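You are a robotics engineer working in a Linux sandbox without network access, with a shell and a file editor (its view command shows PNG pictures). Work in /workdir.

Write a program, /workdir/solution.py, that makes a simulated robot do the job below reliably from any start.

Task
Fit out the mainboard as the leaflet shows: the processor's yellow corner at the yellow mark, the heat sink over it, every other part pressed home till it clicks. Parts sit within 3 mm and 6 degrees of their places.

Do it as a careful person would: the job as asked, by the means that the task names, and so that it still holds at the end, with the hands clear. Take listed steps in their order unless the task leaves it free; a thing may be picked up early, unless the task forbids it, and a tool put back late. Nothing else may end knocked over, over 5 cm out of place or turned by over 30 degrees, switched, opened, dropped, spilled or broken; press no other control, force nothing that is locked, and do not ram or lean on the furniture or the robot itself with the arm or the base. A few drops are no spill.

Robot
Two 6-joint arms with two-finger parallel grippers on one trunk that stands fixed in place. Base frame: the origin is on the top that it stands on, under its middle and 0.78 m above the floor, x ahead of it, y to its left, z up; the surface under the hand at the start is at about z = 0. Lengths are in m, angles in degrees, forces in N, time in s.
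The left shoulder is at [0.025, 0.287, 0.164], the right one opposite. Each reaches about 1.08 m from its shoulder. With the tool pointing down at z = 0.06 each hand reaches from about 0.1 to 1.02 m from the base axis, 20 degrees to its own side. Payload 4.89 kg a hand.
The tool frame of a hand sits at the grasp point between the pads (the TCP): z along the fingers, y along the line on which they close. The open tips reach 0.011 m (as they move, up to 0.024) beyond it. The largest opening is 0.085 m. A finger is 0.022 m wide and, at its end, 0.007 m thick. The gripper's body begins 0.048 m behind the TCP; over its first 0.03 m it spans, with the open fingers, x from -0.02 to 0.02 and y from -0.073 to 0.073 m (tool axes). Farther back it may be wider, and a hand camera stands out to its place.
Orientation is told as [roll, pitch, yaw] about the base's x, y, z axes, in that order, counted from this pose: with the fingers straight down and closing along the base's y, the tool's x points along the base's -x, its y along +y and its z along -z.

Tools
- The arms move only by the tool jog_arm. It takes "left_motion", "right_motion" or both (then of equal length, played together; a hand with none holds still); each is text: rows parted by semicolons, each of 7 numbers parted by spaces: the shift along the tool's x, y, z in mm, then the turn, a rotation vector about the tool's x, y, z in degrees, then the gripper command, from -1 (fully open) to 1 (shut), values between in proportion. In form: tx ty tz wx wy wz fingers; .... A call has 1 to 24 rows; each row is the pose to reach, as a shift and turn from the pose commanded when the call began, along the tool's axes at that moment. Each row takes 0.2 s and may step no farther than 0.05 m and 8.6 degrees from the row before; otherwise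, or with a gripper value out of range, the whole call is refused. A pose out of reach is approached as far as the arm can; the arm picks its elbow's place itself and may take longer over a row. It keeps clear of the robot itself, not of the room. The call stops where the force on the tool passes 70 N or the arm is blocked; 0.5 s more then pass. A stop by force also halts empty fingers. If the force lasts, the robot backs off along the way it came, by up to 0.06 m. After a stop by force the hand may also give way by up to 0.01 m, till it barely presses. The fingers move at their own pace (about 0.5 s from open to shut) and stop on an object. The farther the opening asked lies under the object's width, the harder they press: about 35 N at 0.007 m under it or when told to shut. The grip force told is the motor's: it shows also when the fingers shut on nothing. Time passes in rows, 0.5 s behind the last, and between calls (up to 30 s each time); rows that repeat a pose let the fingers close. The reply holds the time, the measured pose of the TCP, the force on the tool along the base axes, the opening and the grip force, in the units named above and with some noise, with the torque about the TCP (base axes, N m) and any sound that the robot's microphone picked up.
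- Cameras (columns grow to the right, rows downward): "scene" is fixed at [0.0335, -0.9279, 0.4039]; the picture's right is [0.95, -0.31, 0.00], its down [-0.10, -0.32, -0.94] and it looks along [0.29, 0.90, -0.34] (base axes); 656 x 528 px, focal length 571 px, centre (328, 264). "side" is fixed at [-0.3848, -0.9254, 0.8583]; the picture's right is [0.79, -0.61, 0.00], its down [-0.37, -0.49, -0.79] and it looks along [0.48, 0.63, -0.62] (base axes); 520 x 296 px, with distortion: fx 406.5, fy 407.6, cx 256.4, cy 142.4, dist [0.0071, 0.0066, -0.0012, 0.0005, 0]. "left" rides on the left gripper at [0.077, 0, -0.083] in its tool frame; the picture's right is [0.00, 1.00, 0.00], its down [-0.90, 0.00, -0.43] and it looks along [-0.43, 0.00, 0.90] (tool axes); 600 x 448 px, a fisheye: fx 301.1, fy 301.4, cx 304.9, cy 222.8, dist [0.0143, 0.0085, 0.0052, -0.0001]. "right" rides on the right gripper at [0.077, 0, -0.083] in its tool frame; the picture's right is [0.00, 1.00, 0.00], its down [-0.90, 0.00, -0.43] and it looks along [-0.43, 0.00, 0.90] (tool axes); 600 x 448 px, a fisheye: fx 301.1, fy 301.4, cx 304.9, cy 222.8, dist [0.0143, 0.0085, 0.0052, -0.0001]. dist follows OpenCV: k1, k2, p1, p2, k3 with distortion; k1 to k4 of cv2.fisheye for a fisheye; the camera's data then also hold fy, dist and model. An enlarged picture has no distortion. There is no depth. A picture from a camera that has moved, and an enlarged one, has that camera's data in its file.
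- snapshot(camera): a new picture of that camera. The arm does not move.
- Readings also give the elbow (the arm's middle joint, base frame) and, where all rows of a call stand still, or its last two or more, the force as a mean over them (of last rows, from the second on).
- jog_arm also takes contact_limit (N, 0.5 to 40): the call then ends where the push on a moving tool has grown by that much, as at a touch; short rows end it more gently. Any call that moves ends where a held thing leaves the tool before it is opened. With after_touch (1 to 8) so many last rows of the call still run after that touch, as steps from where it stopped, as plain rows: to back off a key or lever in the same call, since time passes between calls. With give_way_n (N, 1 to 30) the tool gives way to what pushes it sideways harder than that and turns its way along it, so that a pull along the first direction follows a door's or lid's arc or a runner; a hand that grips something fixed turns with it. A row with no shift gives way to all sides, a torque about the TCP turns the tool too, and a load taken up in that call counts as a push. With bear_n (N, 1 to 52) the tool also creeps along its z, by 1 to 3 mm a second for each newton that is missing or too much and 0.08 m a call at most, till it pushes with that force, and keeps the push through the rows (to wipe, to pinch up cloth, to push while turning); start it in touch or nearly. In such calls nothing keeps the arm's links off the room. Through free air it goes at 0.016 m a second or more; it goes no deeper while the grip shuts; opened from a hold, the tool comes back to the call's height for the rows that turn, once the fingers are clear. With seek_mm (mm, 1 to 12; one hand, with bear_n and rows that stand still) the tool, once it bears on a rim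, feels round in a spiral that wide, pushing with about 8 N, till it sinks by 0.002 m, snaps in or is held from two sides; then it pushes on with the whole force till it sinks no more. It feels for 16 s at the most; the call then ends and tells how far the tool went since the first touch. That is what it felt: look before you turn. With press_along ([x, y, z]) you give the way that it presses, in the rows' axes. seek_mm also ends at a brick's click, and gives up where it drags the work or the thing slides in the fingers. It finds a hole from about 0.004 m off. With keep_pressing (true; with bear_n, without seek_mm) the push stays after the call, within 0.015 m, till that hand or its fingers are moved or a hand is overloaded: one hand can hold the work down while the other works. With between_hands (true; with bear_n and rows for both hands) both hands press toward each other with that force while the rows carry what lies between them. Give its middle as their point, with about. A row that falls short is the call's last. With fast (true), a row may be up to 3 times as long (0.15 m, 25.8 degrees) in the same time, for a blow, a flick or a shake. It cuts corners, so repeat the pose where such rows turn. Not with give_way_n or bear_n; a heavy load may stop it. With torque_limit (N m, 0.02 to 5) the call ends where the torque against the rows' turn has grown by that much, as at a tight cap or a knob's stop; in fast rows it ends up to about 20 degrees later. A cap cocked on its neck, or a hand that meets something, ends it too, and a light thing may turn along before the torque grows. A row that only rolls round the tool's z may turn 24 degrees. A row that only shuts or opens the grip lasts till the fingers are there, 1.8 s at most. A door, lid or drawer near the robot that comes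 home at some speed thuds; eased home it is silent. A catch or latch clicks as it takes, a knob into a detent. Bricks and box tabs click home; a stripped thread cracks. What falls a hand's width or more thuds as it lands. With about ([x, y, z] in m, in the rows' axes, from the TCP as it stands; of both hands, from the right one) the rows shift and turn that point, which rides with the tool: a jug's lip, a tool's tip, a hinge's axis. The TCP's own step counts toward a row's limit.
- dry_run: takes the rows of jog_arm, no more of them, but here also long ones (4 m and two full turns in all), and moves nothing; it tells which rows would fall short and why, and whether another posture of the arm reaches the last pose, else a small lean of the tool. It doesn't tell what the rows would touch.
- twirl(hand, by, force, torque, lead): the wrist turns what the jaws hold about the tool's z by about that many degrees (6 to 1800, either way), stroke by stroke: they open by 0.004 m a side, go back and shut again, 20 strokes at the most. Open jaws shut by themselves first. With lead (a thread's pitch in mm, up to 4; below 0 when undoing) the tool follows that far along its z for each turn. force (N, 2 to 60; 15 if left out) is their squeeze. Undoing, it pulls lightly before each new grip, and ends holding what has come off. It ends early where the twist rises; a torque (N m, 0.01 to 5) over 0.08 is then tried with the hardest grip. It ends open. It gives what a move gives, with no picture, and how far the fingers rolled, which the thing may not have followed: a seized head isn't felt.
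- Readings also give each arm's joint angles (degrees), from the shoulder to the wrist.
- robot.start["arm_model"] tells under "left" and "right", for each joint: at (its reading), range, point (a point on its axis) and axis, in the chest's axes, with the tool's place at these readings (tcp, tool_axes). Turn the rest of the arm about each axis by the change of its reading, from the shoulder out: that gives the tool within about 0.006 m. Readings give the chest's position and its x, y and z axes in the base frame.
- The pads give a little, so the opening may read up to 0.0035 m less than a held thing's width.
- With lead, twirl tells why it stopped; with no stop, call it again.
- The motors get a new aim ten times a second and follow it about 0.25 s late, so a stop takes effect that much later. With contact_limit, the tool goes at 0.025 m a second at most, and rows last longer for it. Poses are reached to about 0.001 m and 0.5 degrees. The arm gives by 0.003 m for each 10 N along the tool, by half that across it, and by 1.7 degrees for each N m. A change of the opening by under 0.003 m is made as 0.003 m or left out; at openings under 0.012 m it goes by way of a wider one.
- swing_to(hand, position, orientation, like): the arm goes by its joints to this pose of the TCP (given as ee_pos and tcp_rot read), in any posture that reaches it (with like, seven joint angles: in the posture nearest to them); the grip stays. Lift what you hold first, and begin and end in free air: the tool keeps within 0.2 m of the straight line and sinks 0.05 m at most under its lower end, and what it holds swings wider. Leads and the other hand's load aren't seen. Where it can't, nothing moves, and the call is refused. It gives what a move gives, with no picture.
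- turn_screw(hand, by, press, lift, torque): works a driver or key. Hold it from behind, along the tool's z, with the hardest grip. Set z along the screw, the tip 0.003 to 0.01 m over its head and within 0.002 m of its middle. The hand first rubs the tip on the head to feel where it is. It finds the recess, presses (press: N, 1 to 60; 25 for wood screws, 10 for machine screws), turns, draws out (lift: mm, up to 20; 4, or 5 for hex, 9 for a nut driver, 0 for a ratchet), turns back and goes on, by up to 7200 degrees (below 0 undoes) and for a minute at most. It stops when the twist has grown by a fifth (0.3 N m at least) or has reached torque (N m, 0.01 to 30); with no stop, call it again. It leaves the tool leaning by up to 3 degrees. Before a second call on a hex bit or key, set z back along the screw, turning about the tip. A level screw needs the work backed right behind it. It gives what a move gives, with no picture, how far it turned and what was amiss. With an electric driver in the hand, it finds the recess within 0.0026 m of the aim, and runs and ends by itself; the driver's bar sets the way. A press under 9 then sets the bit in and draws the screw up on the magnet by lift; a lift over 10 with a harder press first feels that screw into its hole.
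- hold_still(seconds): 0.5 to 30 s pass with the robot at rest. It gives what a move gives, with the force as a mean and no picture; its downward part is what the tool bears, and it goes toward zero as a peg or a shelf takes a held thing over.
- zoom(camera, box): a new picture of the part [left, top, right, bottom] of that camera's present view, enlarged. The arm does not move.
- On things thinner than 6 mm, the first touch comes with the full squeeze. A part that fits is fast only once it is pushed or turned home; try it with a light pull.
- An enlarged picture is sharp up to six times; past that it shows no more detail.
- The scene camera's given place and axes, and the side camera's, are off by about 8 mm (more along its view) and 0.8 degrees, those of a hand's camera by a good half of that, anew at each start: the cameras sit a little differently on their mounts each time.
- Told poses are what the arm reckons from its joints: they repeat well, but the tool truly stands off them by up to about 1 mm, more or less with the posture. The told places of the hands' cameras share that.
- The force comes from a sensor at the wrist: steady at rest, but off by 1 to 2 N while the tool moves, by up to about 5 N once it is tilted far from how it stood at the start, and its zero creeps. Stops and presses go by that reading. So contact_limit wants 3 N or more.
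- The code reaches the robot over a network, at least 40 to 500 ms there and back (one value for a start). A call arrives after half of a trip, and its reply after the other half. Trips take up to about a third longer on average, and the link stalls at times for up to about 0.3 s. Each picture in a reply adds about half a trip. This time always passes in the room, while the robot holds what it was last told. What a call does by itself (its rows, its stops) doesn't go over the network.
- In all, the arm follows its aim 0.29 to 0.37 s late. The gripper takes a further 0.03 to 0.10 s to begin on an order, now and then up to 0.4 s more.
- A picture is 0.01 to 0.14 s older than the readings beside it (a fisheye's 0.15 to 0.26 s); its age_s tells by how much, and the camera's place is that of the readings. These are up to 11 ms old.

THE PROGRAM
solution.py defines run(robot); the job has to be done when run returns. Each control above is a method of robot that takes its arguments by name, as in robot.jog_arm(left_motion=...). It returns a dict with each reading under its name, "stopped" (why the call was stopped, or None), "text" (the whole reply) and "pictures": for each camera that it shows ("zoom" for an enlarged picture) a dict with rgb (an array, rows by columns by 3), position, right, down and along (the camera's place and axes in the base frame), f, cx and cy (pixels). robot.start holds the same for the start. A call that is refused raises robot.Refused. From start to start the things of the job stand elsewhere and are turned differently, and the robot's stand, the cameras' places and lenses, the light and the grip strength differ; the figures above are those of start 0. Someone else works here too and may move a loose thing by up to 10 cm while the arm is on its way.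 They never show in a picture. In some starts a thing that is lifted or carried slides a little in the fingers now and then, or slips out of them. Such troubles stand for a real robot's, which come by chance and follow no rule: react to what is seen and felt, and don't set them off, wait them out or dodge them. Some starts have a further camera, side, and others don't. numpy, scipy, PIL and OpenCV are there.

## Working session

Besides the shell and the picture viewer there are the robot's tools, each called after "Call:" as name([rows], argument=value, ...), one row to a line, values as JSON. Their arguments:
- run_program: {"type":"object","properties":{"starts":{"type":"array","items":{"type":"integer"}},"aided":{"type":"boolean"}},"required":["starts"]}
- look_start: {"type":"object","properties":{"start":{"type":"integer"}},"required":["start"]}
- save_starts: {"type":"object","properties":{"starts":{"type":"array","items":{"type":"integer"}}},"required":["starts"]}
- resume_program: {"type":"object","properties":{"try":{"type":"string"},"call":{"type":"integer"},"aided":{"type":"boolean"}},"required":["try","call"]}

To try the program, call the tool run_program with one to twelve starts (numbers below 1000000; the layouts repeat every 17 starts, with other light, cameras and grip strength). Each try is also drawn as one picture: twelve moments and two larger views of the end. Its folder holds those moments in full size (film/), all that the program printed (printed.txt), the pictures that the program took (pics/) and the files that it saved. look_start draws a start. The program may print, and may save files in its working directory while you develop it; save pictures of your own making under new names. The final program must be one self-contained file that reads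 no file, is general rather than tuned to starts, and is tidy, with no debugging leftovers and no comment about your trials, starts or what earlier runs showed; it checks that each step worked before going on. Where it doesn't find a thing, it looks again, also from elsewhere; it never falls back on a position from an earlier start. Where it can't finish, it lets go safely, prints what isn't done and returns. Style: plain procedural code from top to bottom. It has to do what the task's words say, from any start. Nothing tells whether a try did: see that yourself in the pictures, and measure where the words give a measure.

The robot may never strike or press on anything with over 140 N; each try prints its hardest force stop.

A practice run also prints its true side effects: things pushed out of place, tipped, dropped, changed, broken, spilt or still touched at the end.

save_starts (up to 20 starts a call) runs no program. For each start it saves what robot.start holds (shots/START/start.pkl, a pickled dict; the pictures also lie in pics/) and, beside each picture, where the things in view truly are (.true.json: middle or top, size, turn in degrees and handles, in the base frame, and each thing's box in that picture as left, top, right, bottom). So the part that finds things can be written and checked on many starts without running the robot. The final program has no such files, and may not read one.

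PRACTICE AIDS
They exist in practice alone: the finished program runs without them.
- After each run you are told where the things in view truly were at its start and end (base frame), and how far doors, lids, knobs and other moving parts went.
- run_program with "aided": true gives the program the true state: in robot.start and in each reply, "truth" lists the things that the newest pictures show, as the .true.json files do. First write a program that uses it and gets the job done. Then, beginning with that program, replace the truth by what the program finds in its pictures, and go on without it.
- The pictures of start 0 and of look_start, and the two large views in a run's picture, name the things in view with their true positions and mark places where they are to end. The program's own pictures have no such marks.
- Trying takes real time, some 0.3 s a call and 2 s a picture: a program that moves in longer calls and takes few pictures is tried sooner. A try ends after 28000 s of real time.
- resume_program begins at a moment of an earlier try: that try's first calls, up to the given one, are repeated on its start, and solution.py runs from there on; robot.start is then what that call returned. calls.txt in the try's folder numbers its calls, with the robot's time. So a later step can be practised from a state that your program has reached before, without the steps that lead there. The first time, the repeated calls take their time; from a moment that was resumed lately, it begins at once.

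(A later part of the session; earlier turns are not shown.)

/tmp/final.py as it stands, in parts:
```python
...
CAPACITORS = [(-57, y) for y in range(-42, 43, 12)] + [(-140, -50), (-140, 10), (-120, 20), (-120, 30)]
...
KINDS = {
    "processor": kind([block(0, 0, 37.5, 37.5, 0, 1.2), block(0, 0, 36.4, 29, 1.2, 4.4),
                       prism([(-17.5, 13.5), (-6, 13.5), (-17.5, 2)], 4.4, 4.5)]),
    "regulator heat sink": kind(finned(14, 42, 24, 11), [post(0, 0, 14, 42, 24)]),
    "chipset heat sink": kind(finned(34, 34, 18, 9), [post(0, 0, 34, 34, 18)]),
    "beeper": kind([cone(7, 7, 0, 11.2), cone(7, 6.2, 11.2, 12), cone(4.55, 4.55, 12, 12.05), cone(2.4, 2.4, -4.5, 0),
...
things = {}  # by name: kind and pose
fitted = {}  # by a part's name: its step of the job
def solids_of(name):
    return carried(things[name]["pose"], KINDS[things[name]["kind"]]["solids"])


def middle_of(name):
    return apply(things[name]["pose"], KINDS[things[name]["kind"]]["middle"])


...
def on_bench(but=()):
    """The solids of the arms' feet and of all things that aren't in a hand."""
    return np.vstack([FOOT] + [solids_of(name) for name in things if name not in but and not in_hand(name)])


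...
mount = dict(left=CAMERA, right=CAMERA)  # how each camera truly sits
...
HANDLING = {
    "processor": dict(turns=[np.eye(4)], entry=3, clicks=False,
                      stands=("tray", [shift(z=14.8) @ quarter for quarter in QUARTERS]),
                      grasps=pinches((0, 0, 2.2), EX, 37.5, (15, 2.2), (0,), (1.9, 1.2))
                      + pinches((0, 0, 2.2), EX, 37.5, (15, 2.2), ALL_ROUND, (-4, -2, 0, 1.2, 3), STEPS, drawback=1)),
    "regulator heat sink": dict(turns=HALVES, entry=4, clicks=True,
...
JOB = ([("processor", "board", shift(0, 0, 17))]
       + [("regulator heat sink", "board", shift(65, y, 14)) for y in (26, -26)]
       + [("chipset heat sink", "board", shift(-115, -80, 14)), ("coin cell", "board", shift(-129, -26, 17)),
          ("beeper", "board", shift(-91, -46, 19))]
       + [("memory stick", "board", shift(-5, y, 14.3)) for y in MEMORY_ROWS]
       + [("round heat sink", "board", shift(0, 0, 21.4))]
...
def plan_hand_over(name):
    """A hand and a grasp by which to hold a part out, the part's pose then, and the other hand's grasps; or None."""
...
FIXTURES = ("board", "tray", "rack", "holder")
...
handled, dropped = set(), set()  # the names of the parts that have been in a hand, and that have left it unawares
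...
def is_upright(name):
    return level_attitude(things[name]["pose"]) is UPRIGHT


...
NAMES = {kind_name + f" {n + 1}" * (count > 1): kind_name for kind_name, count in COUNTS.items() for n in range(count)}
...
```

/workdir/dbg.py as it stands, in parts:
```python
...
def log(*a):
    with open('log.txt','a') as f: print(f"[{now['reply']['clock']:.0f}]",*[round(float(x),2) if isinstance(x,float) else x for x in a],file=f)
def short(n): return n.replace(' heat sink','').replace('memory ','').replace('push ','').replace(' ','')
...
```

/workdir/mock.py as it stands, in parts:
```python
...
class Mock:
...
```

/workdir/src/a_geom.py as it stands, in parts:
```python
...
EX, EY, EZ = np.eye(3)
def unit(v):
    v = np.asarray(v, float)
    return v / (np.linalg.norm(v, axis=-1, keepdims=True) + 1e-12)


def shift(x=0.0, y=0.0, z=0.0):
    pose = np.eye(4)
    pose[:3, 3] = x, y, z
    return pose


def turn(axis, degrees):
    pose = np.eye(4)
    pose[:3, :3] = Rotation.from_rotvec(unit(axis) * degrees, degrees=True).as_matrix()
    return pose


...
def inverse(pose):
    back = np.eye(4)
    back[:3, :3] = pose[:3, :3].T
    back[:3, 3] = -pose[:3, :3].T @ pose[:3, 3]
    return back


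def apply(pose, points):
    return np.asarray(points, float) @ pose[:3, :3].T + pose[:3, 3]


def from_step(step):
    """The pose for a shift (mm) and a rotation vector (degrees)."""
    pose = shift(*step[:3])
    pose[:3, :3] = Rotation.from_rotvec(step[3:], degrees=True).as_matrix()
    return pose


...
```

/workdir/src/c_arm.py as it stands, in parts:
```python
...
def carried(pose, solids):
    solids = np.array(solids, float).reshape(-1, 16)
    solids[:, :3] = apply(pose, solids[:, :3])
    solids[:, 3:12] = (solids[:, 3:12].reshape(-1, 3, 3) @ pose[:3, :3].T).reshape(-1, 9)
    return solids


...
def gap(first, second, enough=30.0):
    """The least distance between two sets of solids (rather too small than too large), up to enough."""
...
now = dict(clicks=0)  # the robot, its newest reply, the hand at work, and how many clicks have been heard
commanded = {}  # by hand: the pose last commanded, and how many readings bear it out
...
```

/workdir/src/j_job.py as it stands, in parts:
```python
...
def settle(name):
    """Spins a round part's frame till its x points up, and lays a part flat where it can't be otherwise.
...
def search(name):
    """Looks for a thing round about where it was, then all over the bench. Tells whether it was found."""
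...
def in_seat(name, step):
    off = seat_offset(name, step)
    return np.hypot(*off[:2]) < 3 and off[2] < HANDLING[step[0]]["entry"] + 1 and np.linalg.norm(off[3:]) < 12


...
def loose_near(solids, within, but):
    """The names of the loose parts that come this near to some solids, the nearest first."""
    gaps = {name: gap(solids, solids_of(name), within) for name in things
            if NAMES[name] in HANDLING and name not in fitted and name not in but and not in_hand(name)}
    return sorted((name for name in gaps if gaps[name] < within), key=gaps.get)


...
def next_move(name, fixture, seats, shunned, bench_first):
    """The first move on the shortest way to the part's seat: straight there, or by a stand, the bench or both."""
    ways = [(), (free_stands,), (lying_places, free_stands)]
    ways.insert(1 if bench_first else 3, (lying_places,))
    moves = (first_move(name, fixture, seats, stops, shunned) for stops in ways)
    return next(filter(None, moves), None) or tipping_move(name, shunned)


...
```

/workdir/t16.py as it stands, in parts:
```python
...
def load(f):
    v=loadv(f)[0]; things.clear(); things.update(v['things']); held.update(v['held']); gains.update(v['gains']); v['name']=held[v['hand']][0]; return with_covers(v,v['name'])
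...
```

```bash
cd /workdir && sed -n '/^def level_attitude/,/^def levelled/p;/^def steady_attitudes/,/^def /p;/^def is_upright/,/^def /p;/^def is_thin/,/^def /p' src/h_find.py; cat mock.py | head -60
```

```text
def steady_attitudes(name):
    """How a part can be laid on the bench."""
    if "card" in name:
        return [inverse(ON_SIDE) @ turn(EZ, -KINDS[name]["slope"]), ON_SIDE]
    return [attitude for attitude in LOOKS[things[name]["kind"]]["attitudes"]
            if attitude[2, 2] > -0.5 and attitude is not LEANING]


def level_attitude(pose):
def level_attitude(pose):
    """How a part would lie on the bare bench: on the face that is lowest in this pose."""
    faces = (UPRIGHT, UPSIDE_DOWN, ON_SIDE, inverse(ON_SIDE), ON_END, inverse(ON_END))
    return max(faces, key=lambda attitude: attitude[2, :3] @ pose[2, :3])


def is_upright(name):
def is_upright(name):
    return level_attitude(things[name]["pose"]) is UPRIGHT
    return level_attitude(things[name]["pose"]) is UPRIGHT




def is_thin(name):
def is_thin(name):
def is_thin(name):
    return KINDS[NAMES[name]]["size"][2] < 5
    return KINDS[NAMES[name]]["size"][2] < 5




def set_gains(hand, views):
def set_gains(hand, views):
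    colours = np.vstack([view["rgb"][::8, ::8].reshape(-1, 3) for view in views]).astype(float)
    red, green, blue = colours.T
    gains[hand] = MAT / np.median(colours[(blue > 1.4 * red) & (green > 1.2 * red) & (green > 50)], axis=0)


def hue_space(rgb):
    red, green, blue = np.moveaxis(np.log(np.asarray(rgb, np.float32) + 15), -1, 0)
    return np.stack([red - green, blue - green, 0.33 * green], axis=-1)


def tints_of(view):
    """The tint of each pixel; none where the robot hides the bench."""
    if "tints" not in view:
        hues = hue_space(cv2.GaussianBlur(view["rgb"], (0, 0), 0.8) * gains[view["hand"]])
        nearest = cKDTree(hue_space([rgb for _, rgb in PALETTE])).query(hues)[1]
        view["tints"] = np.array([TINTS.index(tint) for tint, _ in PALETTE], np.uint8)[nearest]
        size, eye = view["tints"].shape[::-1], view["pose"][:3, 3]
        ways = rays(view, level_grid((4, 4), size, 0, 8)[..., :2])
        own = np.vstack([view["arms"], FOOT, carried(view["tool"], finger_solids(view["opening"], view["opening"]))])
        blocked = behind(own, eye + ways.reshape(-1, 3) * eye[2] / np.maximum(-ways.reshape(-1, 3)[:, 2:], 0.2), eye)
        view["tints"][cv2.resize(blocked.reshape(ways.shape[:2]).astype(np.float32), size) > 0.1] = 0
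    return view["tints"]


def unexplained(view, name):
    """The view's tints without those of the other known things. A part that has been handled may lie on the board."""
    tints = tints_of(view).copy()
    for other, thing in things.items():
        seen = LOOKS[thing["kind"]]
        skipped = other == name or in_hand(other) or other == "board" and name in handled
        for number, piece in enumerate([] if skipped else seen["shape"]["pieces"]):
            area = silhouette(view, thing["pose"], piece)
            if area.any():
                area = cv2.dilate(area, np.ones((5, 5))) > 0
                own = [n for n in seen["all_tints"] if n < TINTS.index("orange") or number > 0 or not seen["rim"]]
                tints[area & np.isin(tints, own)] = TINTS.index("mat" if thing["kind"] in FIXTURES else "unseen")
    return tints


def outline_view(view, name):
    """The view with only the outline of what has this thing's tints."""
    tints = unexplained(view, name)
    slit = 2 * int(1.6 * view["f"] / view["pose"][2, 3]) + 1
    marked = np.isin(tints, LOOKS[things[name]["kind"]]["tints"]).astype(np.float32)
    marked = cv2.morphologyEx(marked, cv2.MORPH_CLOSE, cv2.getStructuringElement(cv2.MORPH_ELLIPSE, (slit, slit)))
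    marked[tints == 0] = np.nan
    return dict(view, outline=marked, edges=4 * cv2.GaussianBlur(marked, (7, 7), 1.5)[..., None])


def resting(form, attitude):
    """The pose in which a shape lies on the bench in this attitude, with its middle over the origin."""
    corners = apply(attitude, form["corners"])
    low, high = corners.min(axis=0), corners.max(axis=0)
    return shift(*-(low + high)[:2] / 2, -low[2]) @ attitude


def from_above(outlines, grid):
    """For each point of a level grid, from -1 to 1: how far these views agree that it is inside their outlines."""
    seen = []
    for view in outlines:
        pixels = project(view, grid)
        seen.append(np.where(in_picture(view, pixels), sample(view["outline"], pixels), np.nan))
    return (np.nansum(2 * np.array(seen) - 1, axis=0) / (np.isfinite(seen).sum(axis=0) + 0.3)).astype(np.float32)


def board_middle(views):
    """Roughly where the board is, by its green; None if there is too little of that."""
    grid = level_grid(*bench_area(), 12, 5)
    green = [dict(view, outline=np.where(tints_of(view), tints_of(view) == TINTS.index("green"), np.float32("nan")))
             for view in views]
    share = cv2.blur(np.maximum(from_above(green, grid), 0), (49, 49), borderType=cv2.BORDER_CONSTANT)
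    DEBUG("note", "green", share.max())
    return grid[share > 0.9 * share.max()].mean(axis=0) if share.max() > 0.08 else None


def likely_poses(kind_name, outlines, low, high, floor):
    """For the few places at this height where the thing's outline best covers its tints: the poses to try there."""
    grid = level_grid(low, high, floor + 10, PITCH)
    plan = from_above(outlines, grid)
    form, radius = LOOKS[kind_name]["shape"], KINDS[kind_name]["radius"]
    half, rim = int(radius / PITCH) + 8, 2 * int(np.clip(radius / 10, 2, 6)) + 1
    poses, responses, turns = [], [], np.array(HANDLING.get(kind_name, {}).get("turns", [UPRIGHT]))
    swing, stride = LOOKS[kind_name]["swing"], 30 if radius < 28 else 15 if radius < 60 else 7.5
    for attitude in LOOKS[kind_name]["attitudes"]:
        for yaw in np.arange(-swing, swing, stride):
            pose = turn(EZ, yaw) @ resting(form, attitude)
            if all(np.abs(pose @ turns - other)[:, :3, :3].max(axis=(1, 2)).min() > 0.01 for other in poses):
                inside = np.zeros((2 * half + 1, 2 * half + 1), np.float32)
                corners = (apply(pose, form["corners"])[:, :2] / PITCH + half) * 16
                cv2.fillConvexPoly(inside, cv2.convexHull(corners.astype(np.int32)), 1, shift=4)
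                around = cv2.dilate(inside, np.ones((rim, rim))) - inside
                poses.append(pose)
                responses.append(cv2.filter2D(plan, -1, inside / inside.sum() - around / around.sum(),
                                              borderType=cv2.BORDER_CONSTANT).astype(np.float16).ravel())
    responses, spots, places = np.array(responses), grid.reshape(-1, 3)[:, :2], []
    while len(places) < 3 and responses.max() > 0.25:
        near = np.flatnonzero(np.linalg.norm(spots - spots[responses.max(axis=0).argmax()], axis=1) < 0.6 * radius + 5)
        values, best = responses[:, near].max(axis=1), near[responses[:, near].argmax(axis=1)]
        places.append([shift(*spots[best[n]], floor) @ poses[n] for n in np.argsort(-values)[:12]
                       if values[n] > 0.75 * values.max()])
        responses[:, near] = 0
    return places


def likelihood(name, pose):
    """How well a loose part may be in this pose: not sunk into the bench or a plate, in a thing or in the air."""
    form, others = KINDS[NAMES[name]], np.vstack([ROOM[:1], on_bench([name])])
    own, plates = carried(pose, form["solids"]), [solids_of(other)[:1] for other in FIXTURES if other in things]
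    core = carried(pose @ shift(*form["middle"]), solid(0, 0, 0, 0, 0, 0))
    return (np.interp(gap(own, np.vstack([ROOM[:1]] + plates), 1), (-10, -2), (0.67, 1))
            * np.interp(gap(core, others, 1), (-2, 0), (0.5, 1)) * np.interp(gap(own, others, 12), (3, 12), (1, 0.6)))


def raised(name, pose):
    """The pose lifted till a loose part is no longer inside a fixture or a fitted part."""
    below = np.vstack([ROOM[:1]] + [solids_of(other) for other in (*FIXTURES, *fitted) if other in things])
    while NAMES[name] in HANDLING and gap(carried(pose, KINDS[NAMES[name]]["solids"]), below, 1) < -0.3:
        pose = shift(z=0.5) @ pose
    return pose


def best_views(views, points, count):
    """The views that show a good part of these points from nearest by."""
    views = [view for view in views if in_picture(view, project(view, points), 10).mean() > 0.25]
    return sorted(views, key=lambda view: np.linalg.norm(view["pose"][:3, 3] - points.mean(axis=0)))[:count]


def silhouette(view, pose, piece):
    """The pixels that a convex piece covers."""
    area, corners = np.zeros(view["rgb"].shape[:2], np.uint8), apply(pose, piece)
    corners = corners[apply(inverse(view["pose"]), corners)[:, 2] > 20]
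    if len(corners) > 2:
        cv2.fillConvexPoly(area, cv2.convexHull(project(view, corners).round().astype(np.int32)), 1)
    return area


def filled(kind_name, pose, outlines, enough=1.0):
    """The share of a thing's silhouette that shows its tints; no view counts for more than enough."""
    form, shares, weights = LOOKS[kind_name]["shape"], [], []
    for view in outlines:
        inside = np.concatenate([view["outline"][silhouette(view, pose, piece) > 0] for piece in form["pieces"]])
        shown = 1.05 - behind(view["covers"], apply(pose, form["points"][::4]), view["pose"][:3, 3]).mean()
        shares.append(min(enough, np.nansum(inside) / (max(np.isfinite(inside).sum(), 0.4 * len(inside)) + 1)))
        weights.append(shown * np.isfinite(inside).sum() + 1)
    return np.average(shares, weights=weights)


def marks_shown(kind_name, pose, views):
    """How many of a thing's marks these views show in their places. A flat mark that faces down doesn't count."""
    shown = 0.0
    for piece, tints in LOOKS[kind_name]["marks"]:
        if np.ptp(piece[:, 2]) > 0.5 or (piece[0, 2] - KINDS[kind_name]["middle"][2]) * pose[2, 2] > 0:
            inside = np.concatenate([tints_of(view)[silhouette(view, pose, piece) > 0] for view in views])
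            shown += min(1.0, 2 * np.isin(inside, numbers_of(tints)).sum() / (len(inside) + 1))
    return shown


def try_pose(name, pose, views, outlines, level=True, rough=True):
    """Fits the thing from this pose on: if that is rough, first by its outline; then by all its edges.

    With level, it keeps its height and doesn't tilt. Gives a score and the pose.
    """
    kind_name = things[name]["kind"]
    form, size = LOOKS[kind_name]["shape"], max(1.0, KINDS[kind_name]["radius"] / 45)
    centre, count = apply(pose, KINDS[kind_name]["middle"]), 5 if size < 2 else 10
    views, outlines = (best_views(some, apply(pose, form["points"]), count) for some in (views, outlines))
    if not views:
        return 0.0, pose
    free = np.array([1, 1, not level, not level, not level, 1])
    pose, covered = fit_edges(form, pose, outlines, rough * free * [4, 4, 2, 5, 5, 10],
                              (6 * size, 4 * size, 3 * size, 2 * size, 2) if rough else (2,), shift(*centre))
    grain = max(0.5, 1.2 * np.linalg.norm(views[-1]["pose"][:3, 3] - centre) / views[-1]["f"])
    pose, score = fit_edges(KINDS[kind_name]["shape"], pose, views, free * [1, 1, 1, 2, 2, 2], (1.5 * size, 1.2, grain),
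                            shift(*centre))
    likely = (1 if level else 0.9) * (likelihood(name, pose) if kind_name in HANDLING else 1)
    score += 0.5 * covered + 0.2 * marks_shown(kind_name, pose, views)
    return score * filled(kind_name, pose, outlines, 0.45) / 0.45 * likely, pose


def usual_poses(kind_name):
    """The poses of a part in those of its stands that no other part takes."""
    fixture, places = HANDLING.get(kind_name, {}).get("stands", (None, []))
    if fixture not in things:
        return []
    taken = [middle_of(other) for other in things if things[other]["kind"] == kind_name]
    return [pose for pose in things[fixture]["pose"] @ np.array(places)
            if np.linalg.norm(apply(pose, KINDS[kind_name]["middle"]) - taken, axis=1).min() > 8]


def levelled(kind_name, pose):
# kinematic stand-in for the robot (dev only)
class Mock:
    def __init__(s,start):
        s.start=start; s.r=dict(start); s.r['stopped']=None; s.r['text']=''; s.rows=0; s.calls=0; s.pics=0
    class Refused(Exception): pass
    def dry_run(s,**kw): return dict(text='')
    def jog_arm(s,**kw):
        s.calls+=1; r=dict(s.r)
        for h in HANDS:
            if h+'_motion' in kw:
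                rows=[np.array(x.split(),float) for x in kw[h+'_motion'].split(';')]; prev=np.zeros(7)
                for x in rows:
                    d=to_step(inverse(from_step(prev[:6]))@from_step(x[:6])); assert np.linalg.norm(d[:3])<=50 and np.linalg.norm(d[3:])<=8.6,d; prev=x
                s.rows+=len(rows); T=tool_of(h)@from_step(rows[-1][:6]); r['clock']+=.2*len(rows)+.8
                r[h+'_ee_pos']=T[:3,3]/1000; r[h+'_tcp_rot']=Rotation.from_matrix((T@DOWN)[:3,:3]).as_euler('xyz',degrees=True)
                q=joints_for(h,T)
                if q is not None: r[h+'_joint angles']=np.insert(q,2,0)
                r[h+'_width']=.085*(1-rows[-1][6])/2
        s.r=r; return r
def why(hand,tool,around):
    q=joints_for(hand,tool)
    if q is None: return 'IK'
    links, body = arm_at(hand, q)[1], carried(tool, HAND_BODY)
    return q.round(0),np.round([gap(body, around) - 5, gap(links[2:], around) - 12, gap(body, links[3:5]) - 5,gap(np.vstack([body, links[4:]]), links[:2]) - 10],1)
```

```bash
cd /workdir && python3 -c "
import mujoco; print(mujoco.__version__)
m=mujoco.MjModel.from_xml_string('<mujoco><worldbody><geom type=\"plane\" size=\"1 1 1\"/><body pos=\"0 0 .1\"><freejoint/><geom type=\"box\" size=\".01 .02 .03\"/></body></worldbody></mujoco>'); d=mujoco.MjData(m)
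for i in range(500): mujoco.mj_step(m,d)
print(d.qpos)"; sed -n 14,67p src/h_find.py; sed -n 281,345p src/h_find.py
```

```text
3.10.0
[ 2.16074824e-18  6.79733615e-18  2.98922446e-02  1.00000000e+00
  4.28095779e-17 -7.05107356e-19  3.17633128e-20]


def numbers_of(tints):
    return [TINTS.index(tint) for tint in tints.split()]


def look(tints, body, attitudes=(UPRIGHT,), more="", rim=False, swing=180, marks=(), least=0.45):
    """How a thing stands out: the tints and the shape of its outline, how it may lie, and its other tints.

    With rim, the first piece is a plain border on which other things may lie. swing is how far it may be turned.
    marks are pieces, with their tints, that tell which way round it is. least is the score it needs in a close look.
    """
    shape = make_shape(body, max(1.2, np.ptp(np.vstack(body), axis=0).max() / 30))
    return dict(tints=numbers_of(tints), all_tints=numbers_of(tints + " " + more), shape=shape, attitudes=attitudes,
                rim=rim, swing=swing, marks=marks, least=least)


def pieces_of(kind_name, count):
    return KINDS[kind_name]["shape"]["pieces"][:count]


ANY_FACE = (UPRIGHT, ON_SIDE, ON_END, UPSIDE_DOWN)
# In the order in which they are looked for: what has been found no longer misleads the search for the rest.
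LOOKS = {
    "board": look("cream green blue black pale grey", [box(-162, 92, -138, 154, 0, 8), box(-150, 80, -114, 130, 8, 12)],
                  more="yellow", rim=True, marks=[(box(-150, 80, -114, 130, 11, 12), "green")]),
    "leaflet": look("cream pale grey green", pieces_of("leaflet", 2), more="black blue red orange yellow",
                    rim=True, swing=60),
    "round heat sink": look("pale black orange grey cream", [block(0, 0, 96, 96, 0, 3), block(0, 0, 56, 56, 27, 32)],
                            more="yellow", rim=True),
    "blue card": look("blue", pieces_of("blue card", 2)[1:], (ON_SIDE, inverse(ON_SIDE)), "pale"),
    "yellow card": look("yellow", pieces_of("yellow card", 2), (ON_SIDE, inverse(ON_SIDE)), "pale cream"),
    "tray": look("grey", pieces_of("tray", 1)),
    "rack": look("pale grey red black", pieces_of("rack", 1), rim=True),
    "holder": look("pale grey", pieces_of("holder", 1)),
    "memory stick": look("red", [block(10, 0, 113, 5.2, 9, 35.6)], (ON_END, inverse(ON_END)), "black green pale",
                         marks=[(block(0, 0, 133, 1.3, 0, 4), "yellow"), (pieces_of("memory stick", 2)[1], "pale")]),
    "fan": look("black grey blue pale", pieces_of("fan", 1), (UPRIGHT, ON_SIDE)),
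    "chipset heat sink": look("yellow", [block(0, 0, 34, 34, 0, 18)], ANY_FACE, "black"),
    "regulator heat sink": look("blue", [block(0, 0, 14, 42, 0, 24)], ANY_FACE, "black"),
    "processor": look("pale green yellow", pieces_of("processor", 2), (UPRIGHT, LEANING), "black",
                      marks=[(pieces_of("processor", 3)[2], "yellow orange")]),
    "push pin": look("orange", [cone(7, 7, 10, 24, sides=12), cone(5.5, 5.5, 0, 10, sides=12)],
                     (ON_SIDE, UPSIDE_DOWN), "pale"),
    "coin cell": look("pale", [cone(10, 10, 0, 3.2, sides=12)], (UPRIGHT, LEANING), "black",
                      marks=[(cone(1, 1, 3.1, 3.2), "black grey"), (cone(1, 1, 0, 0.1), "pale")], least=0.62),
    "beeper": look("black", [cone(7, 7, 0, 12, sides=12), cone(2.4, 2.4, -5.5, 0, sides=8)],
                   (ON_SIDE, UPSIDE_DOWN), "pale"),
}
FIXTURES = ("board", "tray", "rack", "holder")
gains = dict(left=np.ones(3), right=np.ones(3))  # by hand: what brings the mat to its usual colour
handled, dropped = set(), set()  # the names of the parts that have been in a hand, and that have left it unawares
PITCH = 2.0

def levelled(kind_name, pose):
    """The pose tipped about the thing's middle till the face that is lowest lies level."""
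    middle, up = apply(pose, KINDS[kind_name]["middle"]), pose[:3, :3] @ level_attitude(pose)[2, :3]
    return shift(*middle) @ turn(np.cross(up, EZ), angle_between(up, EZ)) @ shift(*-middle) @ pose


def tipped(kind_name, pose):
    """The pose tipped about the thing's middle, toward all sides."""
    middle = apply(pose, KINDS[kind_name]["middle"])
    return [shift(*middle) @ turn(spin[:3, 0], tilt) @ shift(*-middle) @ pose
            for spin in SPINS[::3] for tilt in (20, 45)]


def flipped(kind_name, pose):
    """The poses in which the thing has much the same outline, but is the other way round."""
    middle = LOOKS[kind_name]["shape"]["pieces"][0].mean(axis=0)
    return [pose @ shift(*middle) @ turn(axis, 180) @ shift(*-middle) for axis in (EX, EY, EZ)]


def in_sight_lines(kind_name, pose, views):
    """The pose shifted a little to and from the cameras, so that it still fits one picture at a time."""
    middle = apply(pose, KINDS[kind_name]["middle"])
    return [shift(*by * unit(view["pose"][:3, 3] - middle)) @ pose
            for view in best_views(views, ball(middle, 5), 2) for by in (-4, -2, 2, 4)]


def find(name, views, low, high, least=0.45):
    """Looks for a thing in this part of the bench, and notes where it is. Tells whether it was found.

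    What has fallen may lie on top of other things, and aslant.
    """
    kind_name, before, fallen = NAMES[name], things.get(name), name in dropped
    things[name], loose = dict(kind=kind_name, pose=shift(z=-1000)), kind_name in HANDLING
    views = [with_covers(view, name) for view in views]
    outlines = [outline_view(view, name) for view in views]
    tried = [(0.0, UPRIGHT)]
    for pose in usual_poses(kind_name):
        for start in [pose] + round_about(pose) * bool(before):
            score, fit = try_pose(name, start, views, outlines)
            tried.append((score if fallen else 1.3 * score, fit))
    sure = not fallen and max(score for score, _ in tried) > 0.9
    for rough in (True, False) if before else ():
        tried.append(try_pose(name, before["pose"], views, outlines, not loose, rough))
    for floor in [] if sure else [0, 14, 30, 50] if fallen else [0]:
        for number, poses in enumerate(likely_poses(kind_name, outlines, low, high, floor)):
            if number + floor == 0 or max(score for score, _ in tried) < 0.7:
                tried += [try_pose(name, raised(name, pose), views, outlines, level)
                          for pose in poses for level in {not floor, not loose}]
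    for _, pose in sorted(tried, key=lambda entry: -entry[0])[:3] if fallen else []:
        tried += [try_pose(name, start, views, outlines, False) for start in tipped(kind_name, pose)]
        tried.append(try_pose(name, levelled(kind_name, pose), views, outlines, True, False))
    for start in flipped(kind_name, max(tried, key=lambda entry: entry[0])[1]) if fallen else []:
        fits = [try_pose(name, start, views, outlines, False, rough) for rough in (True, False)]
        tried += [(0.95 * score, fit) for score, fit in fits]
    if loose and before and not sure:
        starts = in_sight_lines(kind_name, max(tried, key=lambda entry: entry[0])[1], views)
        tried += [try_pose(name, start, views, outlines, False, False) for start in starts]
    score, things[name]["pose"] = max(tried, key=lambda entry: entry[0])
    DEBUG("find", name, tried)
    if score < least:
        del things[name]
        things.update({name: before} if before else {})
    return score >= least
```

```bash
cd /workdir && mkdir -p bak/c15a && cp src/*.py bak/c15a/ && cat > drop.py <<'EOF'
# offline: let parts fall in my own model of the bench; keep the resting poses
exec(open('lib.py').read())
import mujoco
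VERB=False
def quat(R): q=Rotation.from_matrix(R).as_quat(); return np.r_[q[3],q[:3]]
def f(v): return ' '.join('%.6f'%x for x in v)
MESH=[]
def mesh(p,extra=''):
    MESH.append(f'<mesh name="m{len(MESH)}" vertex="{f((p/1000).ravel())}"/>'); return f'<geom type="mesh" mesh="m{len(MESH)-1}" {extra}/>'
def boxgeom(s,extra=''):
    R=s[3:12].reshape(3,3).T
    return f'<geom type="box" pos="{f(s[:3]/1000)}" quat="{f(quat(R))}" size="{f((s[12:15]+s[15])/1000)}" {extra}/>'
def geoms(kind,T,moving=False):
    K=KINDS[kind]; out=[]
    if kind in FIXTURES:
        nb=len(K['shape']['pieces'])
        for p in K['shape']['pieces']:
            if np.ptp(p[:,2])>.9: out.append(mesh(apply(T,p)))
        extra={'board':-(3+len(CAPACITORS)+8),'tray':-2}.get(kind)
        if extra: out+=[boxgeom(s) for s in carried(T,K['solids'][extra:])]
    elif kind in('beeper','coin cell','push pin','processor'):
        out+=[mesh(apply(T,p)) for p in K['shape']['pieces'] if np.ptp(p[:,2])>.5]
    else: out+=[boxgeom(s) for s in carried(T,K['solids'])]
    return out
def world(name):
    MESH.clear(); g=[]
    for n,t in things.items():
        if n!=name: g+=geoms(t['kind'],t['pose'])
    body=geoms(NAMES[name],np.eye(4),True)
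    xml=f'<mujoco><option timestep="0.0005" integrator="implicitfast"><flag multiccd="enable"/></option><default><geom friction="0.5 0.005 0.0001" solref="0.002 1" density="2000" condim="3"/></default><asset>{"".join(MESH)}</asset><worldbody><geom type="plane" size="2 2 1" friction="0.8 0.005 0.0002" condim="6"/>{"".join(g)}<body name="p"><freejoint/>{"".join(body)}</body></worldbody></mujoco>'
    return mujoco.MjModel.from_xml_string(xml)
def fall(m,T,v,w,secs=1.6):
    d=mujoco.MjData(m); d.qpos[:3]=T[:3,3]/1000; d.qpos[3:]=quat(T[:3,:3]); d.qvel[:3]=v/1000; d.qvel[3:]=w
    for k in range(int(secs/.0005)):
        mujoco.mj_step(m,d)
        if k>1500: d.qvel[:]*=.998
    T=shift(*d.qpos[:3]*1000); T[:3,:3]=Rotation.from_quat(np.r_[d.qpos[4:7],d.qpos[3]]).as_matrix(); return T
def at_step(s,k):
    st=pickle.load(open(f'runs/039_start{s}/state00.pk','rb'))
    things.clear(); things.update(st['things']); fitted.clear(); mount.update(st['mount'])
    for step in JOB[:k]:
        n=next(n for n in NAMES if NAMES[n]==step[0] and n not in fitted)
        things[n]=dict(kind=step[0],pose=things[step[1]]['pose']@step[2]); fitted[n]=step
    return next(n for n in NAMES if NAMES[n]==JOB[k][0] and n not in fitted)
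if __name__=='__main__':
    rng=np.random.default_rng(1); cases=[]
    for s in (110,111,112,113,114,115,118,119):
        for k in range(len(JOB)):
            name=at_step(s,k)
            if name not in things: continue
            m=world(name); seat=things[JOB[k][1]]['pose']@JOB[k][2]; src=things[name]['pose']; H=HANDLING[NAMES[name]]
            st=H.get('stands')
            if st and not is_upright(name): src=things[st[0]]['pose']@st[1][0]
            for j in range(4):
                share=(1,rng.uniform(.85,1),rng.uniform(.55,.9),rng.uniform(0,.55))[j]
                T=seat.copy(); T[:3,3]=src[:3,3]+share*(seat-src)[:3,3]
                if j>1: T=T@turn(EZ,rng.uniform(-40,40))
                T=T@from_step(np.r_[rng.normal(0,1,2),0,rng.normal(0,4,3)])
                T[2,3]=seat[2,3]+H['entry']+16+(rng.uniform(0,30) if j==0 else rng.uniform(10,60))
                while gap(carried(T,KINDS[NAMES[name]]['solids']),on_bench([name]))<8: T=shift(z=4)@T
                v=unit((seat-src)[:3,3]*[1,1,0])*(0,rng.uniform(0,100),150,150)[j]
                R=fall(m,T,v,rng.normal(0,2,3)); cases.append(dict(s=s,k=k,j=j,name=name,pose=R))
        print(s,len(cases),flush=True)
    pickle.dump(cases,open('cases.pk','wb'))
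EOF
time python3 drop.py
```

```text
110 72
111 144
112 216
113 288
114 360
115 432
118 504
119 576
real	0m30.958s
user	0m30.909s
sys	0m0.214s
```

```bash
cd /workdir && cat > ev.py <<'EOF'
src=open('drop.py').read(); exec(src[:src.index("if __name__")])
exec(open('mock.py').read())
cases=pickle.load(open(os.environ.get('CASES','cases.pk'),'rb'))
def setup(c):
    name=at_step(c['s'],c['k']); m=Mock(pickle.load(open(f"shots/{c['s']%17}/start.pkl",'rb')))
    now.update(robot=m,reply=m.start,hand='right'); commanded.clear(); things[name]=dict(kind=NAMES[name],pose=c['pose'].copy()); settle(name); dropped.clear(); dropped.add(name)
    return name,JOB[c['k']]
def verdict(c):
    name,step=setup(c); seats=step[2]@np.array(HANDLING[step[0]]['turns'])
    if in_seat(name,step): return 'seat'
    if loose_near(solids_of(name),1.0,[name]): tag='+'
    else: tag=''
    m=next_move(name,step[1],seats,[],False)
    if m: return 'move'+tag
    if step[0]=='memory stick' and plan_hand_over(name): return 'hand'+tag
    return 'NONE'+tag
if __name__=='__main__':
    part,n=int(sys.argv[1]),int(sys.argv[2]); sel=eval(sys.argv[3]) if len(sys.argv)>3 else range(len(cases))
    for i in list(sel)[part::n]:
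        c=cases[i]; t=time.time(); v=verdict(c); name=c['name']; b=inverse(things['board']['pose'])
        print(i,c['s'],c['k'],c['j'],short(name),v,'%.0fs'%(time.time()-t),apply(b,middle_of(name)).round(0),'up',things[name]['pose'][2,:3],flush=True)
EOF
export OMP_NUM_THREADS=1 OPENBLAS_NUM_THREADS=1; (timeout 560 python3 ev.py 0 2 'range(288)' > ev0.txt 2>&1 & timeout 560 python3 ev.py 1 2 'range(288)' > ev1.txt 2>&1; wait); cat ev0.txt ev1.txt | wc -l;  cat ev0.txt ev1.txt | awk '{print $6}' | sort | uniq -c; grep -h NONE ev0.txt ev1.txt | sort -k5,5
```

```text
279
     88 NONE
      2 NONE+
     25 hand
    140 move
      4 move+
     20 seat
164 112 5 0 beeper NONE 7s [-105.   -5.   19.] up [1. 0. 0.]
20 110 5 0 beeper NONE 6s [-88. -57.  20.] up [ 0.98  0.   -0.2 ]
21 110 5 1 beeper NONE 7s [-85.  -2.  19.] up [ 1. -0.  0.]
236 113 5 0 beeper NONE 21s [-115.  -52.   21.] up [ 0. -0. -1.]
237 113 5 1 beeper NONE 13s [-86. -77.  19.] up [0.72 0.   0.7 ]
93 111 5 1 beeper NONE 8s [-87. -74.  19.] up [ 1. -0.  0.]
94 111 5 2 beeper NONE 7s [-86. -79.  19.] up [1. 0. 0.]
212 112 17 0 bluecard NONE 2s [-115.   59.   30.] up [0.87 0.   0.49]
214 112 17 2 bluecard NONE 1s [-101.   87.   30.] up [ 0.76 -0.01 -0.65]
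285 113 17 1 bluecard NONE 2s [-115.   65.   30.] up [0.87 0.   0.5 ]
69 110 17 1 bluecard NONE 3s [-115.   58.   30.] up [0.87 0.   0.5 ]
161 112 4 1 coincell NONE 20s [-126.  -47.   14.] up [-0.  0. -1.]
162 112 4 2 coincell NONE 20s [-125.  -48.   14.] up [-0.  0. -1.]
17 110 4 1 coincell NONE 24s [-126.  -41.   18.] up [0.52 0.   0.85]
18 110 4 2 coincell NONE+ 19s [-127. -156.    2.] up [-0. -0. -1.]
233 113 4 1 coincell NONE 28s [-121.  -47.   14.] up [-0.  0.  1.]
234 113 4 2 coincell NONE 17s [-134.  -48.   21.] up [0.84 0.   0.54]
89 111 4 1 coincell NONE 33s [-107.  -51.   14.] up [-0.  0.  1.]
90 111 4 2 coincell NONE 26s [-126.  -41.   18.] up [0.55 0.   0.84]
116 111 11 0 pin1 NONE 8s [13. 55. 19.] up [ 1. -0.  0.]
117 111 11 1 pin1 NONE 8s [19. 48. 31.] up [0.99 0.   0.1 ]
118 111 11 2 pin1 NONE 11s [ 14. -40.  33.] up [0.9  0.   0.44]
188 112 11 0 pin1 NONE 7s [16. 50. 30.] up [1.   0.   0.04]
189 112 11 1 pin1 NONE 8s [51. 24. 31.] up [1. 0. 0.]
260 113 11 0 pin1 NONE 8s [15. 55. 19.] up [1. 0. 0.]
262 113 11 2 pin1 NONE 11s [ 14. -37.  33.] up [ 0.9  -0.    0.44]
44 110 11 0 pin1 NONE 7s [13. 48. 32.] up [ 0.97  0.   -0.23]
45 110 11 1 pin1 NONE 8s [19. 54. 19.] up [ 1. -0.  0.]
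46 110 11 2 pin1 NONE 7s [ 39. -27.  31.] up [ 1. -0. -0.]
47 110 11 3 pin1 NONE 7s [ 32. -32.  31.] up [1. 0. 0.]
122 111 12 2 pin2 NONE 8s [-82. -25.  19.] up [1. 0. 0.]
193 112 12 1 pin2 NONE 8s [-57. -52.  19.] up [1. 0. 0.]
194 112 12 2 pin2 NONE 8s [-77. -42.  19.] up [ 1. -0.  0.]
265 113 12 1 pin2 NONE 7s [-68. -47.  19.] up [1. 0. 0.]
266 113 12 2 pin2 NONE 8s [-58. -55.  19.] up [ 1. -0.  0.]
48 110 12 0 pin2 NONE 7s [-79. -36.  19.] up [ 1. -0.  0.]
49 110 12 1 pin2 NONE 8s [-39. -55.  19.] up [1. 0. 0.]
50 110 12 2 pin2 NONE 8s [-34. -34.  31.] up [ 1. -0.  0.]
124 111 13 0 pin3 NONE 8s [ 50. -46.  32.] up [ 0.88 -0.   -0.47]
125 111 13 1 pin3 NONE 9s [ 42. -55.  19.] up [ 0.97 -0.    0.23]
196 112 13 0 pin3 NONE 8s [ 14. -55.  19.] up [ 1. -0.  0.]
197 112 13 1 pin3 NONE 8s [ 42. -55.  19.] up [0.98 0.   0.22]
198 112 13 2 pin3 NONE 8s [ 47. -76.  28.] up [1. 0. 0.]
268 113 13 0 pin3 NONE 9s [ 41. -55.  19.] up [0.98 0.   0.21]
269 113 13 1 pin3 NONE 8s [ 52. -75.  28.] up [1. 0. 0.]
52 110 13 0 pin3 NONE 7s [  9. -47.  33.] up [ 0.89 -0.   -0.46]
53 110 13 1 pin3 NONE 8s [ 52. -55.  22.] up [1. 0. 0.]
54 110 13 2 pin3 NONE 8s [ 41. -76.  28.] up [1. 0. 0.]
128 111 14 0 pin4 NONE 8s [-37.  18.  31.] up [1. 0. 0.]
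130 111 14 2 pin4 NONE 8s [-53. -55.  19.] up [ 1. -0.  0.]
131 111 14 3 pin4 NONE 8s [ -34. -128.   15.] up [ 1. -0.  0.]
200 112 14 0 pin4 NONE 8s [-86. -32.  19.] up [1. 0. 0.]
203 112 14 3 pin4 NONE 7s [  -5. -168.    7.] up [ 1. -0.  0.]
273 113 14 1 pin4 NONE 8s [-4. 55. 19.] up [1. 0. 0.]
56 110 14 0 pin4 NONE 7s [-81.  53.  19.] up [1. 0. 0.]
57 110 14 1 pin4 NONE 7s [-64.  50.  19.] up [1. 0. 0.]
58 110 14 2 pin4 NONE 8s [-84.  -2.  19.] up [ 1. -0.  0.]
1 110 0 1 processor NONE 2s [-3. -5. 21.] up [-0.03 -0.07  1.  ]
146 112 0 2 processor NONE 2s [-16. -24.  22.] up [-0.14  0.26  0.95]
73 111 0 1 processor NONE 2s [-4. -2. 21.] up [-0.1  -0.01  0.99]
170 112 6 2 stick1 NONE 4s [-19. -36.  30.] up [-0.02  0.93  0.36]
24 110 6 0 stick1 NONE 0s [ -0. -56.  29.] up [ 0.   -0.91  0.42]
240 113 6 0 stick1 NONE 0s [ -1. -55.  29.] up [-0.   -0.91  0.42]
243 113 6 3 stick1 NONE+ 1s [-74. 217.  25.] up [ 0.   -0.42 -0.91]
27 110 6 3 stick1 NONE 1s [-70. 150.  13.] up [-0.    0.87  0.49]
97 111 6 1 stick1 NONE 0s [ -9. -60.  28.] up [ 0.    0.96 -0.28]
100 111 7 0 stick2 NONE 1s [  -8. -121.   24.] up [-0.    0.62 -0.78]
101 111 7 1 stick2 NONE 1s [-14. -54.  29.] up [-0.    0.28  0.96]
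172 112 7 0 stick2 NONE 6s [  -4. -106.   28.] up [-0.14  0.99  0.05]
244 113 7 0 stick2 NONE 0s [ -8. -86.  25.] up [-0.   -0.97  0.23]
245 113 7 1 stick2 NONE 1s [-14. -53.  29.] up [-0.    0.36  0.93]
28 110 7 0 stick2 NONE 1s [ -4. -90.  30.] up [ 0.   -0.28  0.96]
105 111 8 1 stick3 NONE 0s [-14.  57.  29.] up [0.   0.9  0.43]
177 112 8 1 stick3 NONE 1s [ 0. 63. 25.] up [ 0.   -0.72  0.69]
179 112 8 3 stick3 NONE 0s [-66. 152.  13.] up [-0.04 -0.99 -0.14]
248 113 8 0 stick3 NONE 0s [-2. 84. 24.] up [ 0. -1.  0.]
249 113 8 1 stick3 NONE 0s [-2. 58. 28.] up [-0.    0.92  0.38]
251 113 8 3 stick3 NONE 0s [-20. 162.   9.] up [ 0.03 -0.97 -0.25]
32 110 8 0 stick3 NONE 0s [-4. 84. 24.] up [-0. -1.  0.]
35 110 8 3 stick3 NONE 0s [-133.  171.   12.] up [ 0.02  0.9  -0.44]
109 111 9 1 stick4 NONE 0s [-6. 89. 24.] up [-0. -1. -0.]
181 112 9 1 stick4 NONE 0s [-6. 89. 24.] up [ 0.  1. -0.]
183 112 9 3 stick4 NONE 0s [-59. 153.  12.] up [-0.03  0.99  0.11]
252 113 9 0 stick4 NONE 1s [-7. 93. 31.] up [ 0.   -0.84  0.54]
253 113 9 1 stick4 NONE 1s [-4. 83. 30.] up [0. 0. 1.]
255 113 9 3 stick4 NONE 0s [-51. 152.  11.] up [-0.  1.  0.]
36 110 9 0 stick4 NONE 0s [-4. 87. 24.] up [-0.  1.  0.]
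37 110 9 1 stick4 NONE 1s [-20.  97.  30.] up [0.   0.59 0.8 ]
38 110 9 2 stick4 NONE 1s [-11.  98.  33.] up [-0.04 -0.77  0.63]
39 110 9 3 stick4 NONE 0s [-87. 158.  11.] up [0. 1. 0.]
```

```bash
cd /workdir && python3 - <<'EOF'
import glob,re,pickle,numpy as np
tot=0
for d in sorted(glob.glob('runs/0[23]*_start*')):
    try: L=open(d+'/log.txt').read().split('\n')
    except: continue
    if any('INDUCED' in l for l in L): continue
    done=sum('DONE' in l for l in L); ev=[]; plan=None; n=0
    for l in L:
        if '== PLAN' in l: plan=re.sub(r'cost.*?to','to',l.split('PLAN')[1].split('[')[0]); n+=1
        if re.search(r'\] lost',l): ev.append((n,plan.strip(),re.sub(r'\s+',' ',l.split('lost')[1].split(']')[0])+']'))
    if done>=5: tot+=1
    if ev: print(d[5:],done,*ev)
print(tot)
EOF
```

```text
030_start10 8 (3, 'regulator heat sink 1 left (1, -60, 1) to None', ' [159.6 -19.1 100. ]') (13, 'memory stick 2 left (1, 0, 0) to board', ' [257.2 175.7 79. ]')
031_start34 18 (36, 'blue card left (0, 0, 0) to board', ' [418.5 189.7 190.1]')
031_start35 18 (22, 'push pin 3 left (1, 60, 0) to tray', ' [ 417.7 -229.9 100.1]')
031_start39 18 (1, 'processor left (0, 0, 0) to board', ' [ 273.6 -311.7 62.1]') (3, 'processor left (0, 0, 1) to board', ' [ 364.1 -154. 68.9]') (15, 'memory stick 2 left (1, 0, 1) to board', ' [292. -13.6 140.2]') (17, 'memory stick 3 left (1, 0, 0) to board', ' [245. 137.5 80.2]') (18, 'memory stick 3 left (1, 0, 1) to board', ' [244. 137.3 78.8]') (32, 'yellow card left (1, 90, 1) to None', ' [602.2 215.9 63.6]')
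031_start40 17 (18, 'push pin 2 right (1, -60, 1) to tray', ' [ 259.6 -252.9 99.5]') (20, 'push pin 3 right (1, -45, 0) to tray', ' [ 273.5 -317.9 100.1]') (28, 'push pin 4 right (1, -60, 1) to tray', ' [ 404.6 -391.4 99.9]')
031_start42 14 (7, 'chipset heat sink right (1, -30, 1) to None', ' [ 342.6 -419.9 100.4]') (25, 'push pin 4 right (1, -60, 1) to tray', ' [ 369.3 -323.4 100.7]')
031_start43 18 (1, 'processor right (0, 0, 1) to board', ' [394.4 -0.4 58.6]') (4, 'regulator heat sink 1 right (1, -60, 1) to None', ' [163.1 -35. 95.4]') (29, 'yellow card right (1, 70, 0) to board', ' [ 505.9 -362.6 54.2]') (31, 'blue card left (1, 70, 0) to board', ' [537.7 372.3 259.6]')
033_start46 18 (7, 'beeper right (1, 30, 1) to tray', ' [ 332.3 -335.6 69.7]')
033_start49 18 (28, 'blue card left (1, 30, 1) to board', ' [445.7 452. 151.3]')
033_start50 18 (24, 'push pin 3 right (1, -90, 0) to None', ' [ 469.6 -279.9 54.4]')
033_start57 5 (14, 'coin cell left (1, 0, 1) to board', ' [216.2 -76.3 70.2]')
033_start60 18 (4, 'regulator heat sink 1 right (1, -60, 1) to None', ' [160.2 -33.9 53.3]') (16, 'memory stick 4 left (1, 15, 0) to board', ' [296.2 176.1 99.8]')
034_start52 18 (12, 'memory stick 1 left (1, 0, 0) to board', ' [342.7 227.6 140.1]') (14, 'memory stick 2 left (1, 0, 0) to board', ' [347. 173.5 140.1]') (27, 'push pin 4 left (1, -60, 1) to tray', ' [ 395.9 -237.9 65.9]')
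034_start55 18 (5, 'chipset heat sink left (0, 0, 1) to board', ' [280.5 -80.5 66.4]')
034_start56 18 (19, 'push pin 3 right (1, -60, 1) to tray', ' [ 296.3 -492.1 99.5]') (26, 'yellow card left (1, 90, 1) to None', ' [589.9 160. 52.9]')
034_start74 18 (11, 'beeper right (1, -45, 0) to tray', ' [ 229.6 -228.4 100. ]')
037_start0 0 (2, 'coin cell left (1, 0, 1) to tray', ' [ 203.2 -248.6 26.8]')
037_start6 0 (4, 'coin cell left (1, -165, 1) to tray', ' [ 245.8 -347.8 61.1]')
038_start100 18 (30, 'fan right (1, 0, 1) to round heat sink', ' [ 523.1 -284.4 77.3]')
038_start101 18 (6, 'regulator heat sink 2 right (1, -60, 1) to None', ' [ 291.7 -238.8 99.4]') (9, 'regulator heat sink 2 right (0, 0, 1) to board', ' [382.9 -33.1 100.1]') (35, 'blue card left (1, 60, 0) to board', ' [663.8 340.1 189.9]')
038_start102 5 (3, 'regulator heat sink 1 right (0, 0, 1) to board', ' [360.5 32.8 100.4]') (6, 'regulator heat sink 1 right (0, 0, 1) to board', ' [329. 1.8 100.1]') (10, 'regulator heat sink 2 right (1, -45, 1) to None', ' [ 228.4 -219.5 100.4]') (17, 'beeper right (1, -45, 0) to tray', ' [ 401.7 -371.8 54.7]')
038_start106 18 (1, 'processor right (0, 0, 1) to board', ' [358.8 -69.6 70.6]') (6, 'chipset heat sink left (1, 0, 1) to board', ' [281.7 -80.4 66.3]')
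038_start108 18 (6, 'regulator heat sink 2 right (0, 0, 1) to board', ' [410.6 -75.7 68.3]') (27, 'push pin 3 right (1, -60, 1) to tray', ' [ 279.1 -277.8 100.2]')
039_start110 18 (1, 'processor left (0, 0, 0) to board', ' [ 230.2 -222.6 63.5]')
039_start112 8 (13, 'memory stick 3 left (1, 0, 0) to board', ' [390.1 65.4 81.9]')
039_start117 8 (3, 'regulator heat sink 2 right (1, -45, 0) to None', ' [ 399.2 -211.5 140.3]') (12, 'memory stick 1 left (1, 15, 0) to board', ' [330.2 127.4 140. ]')
60
```

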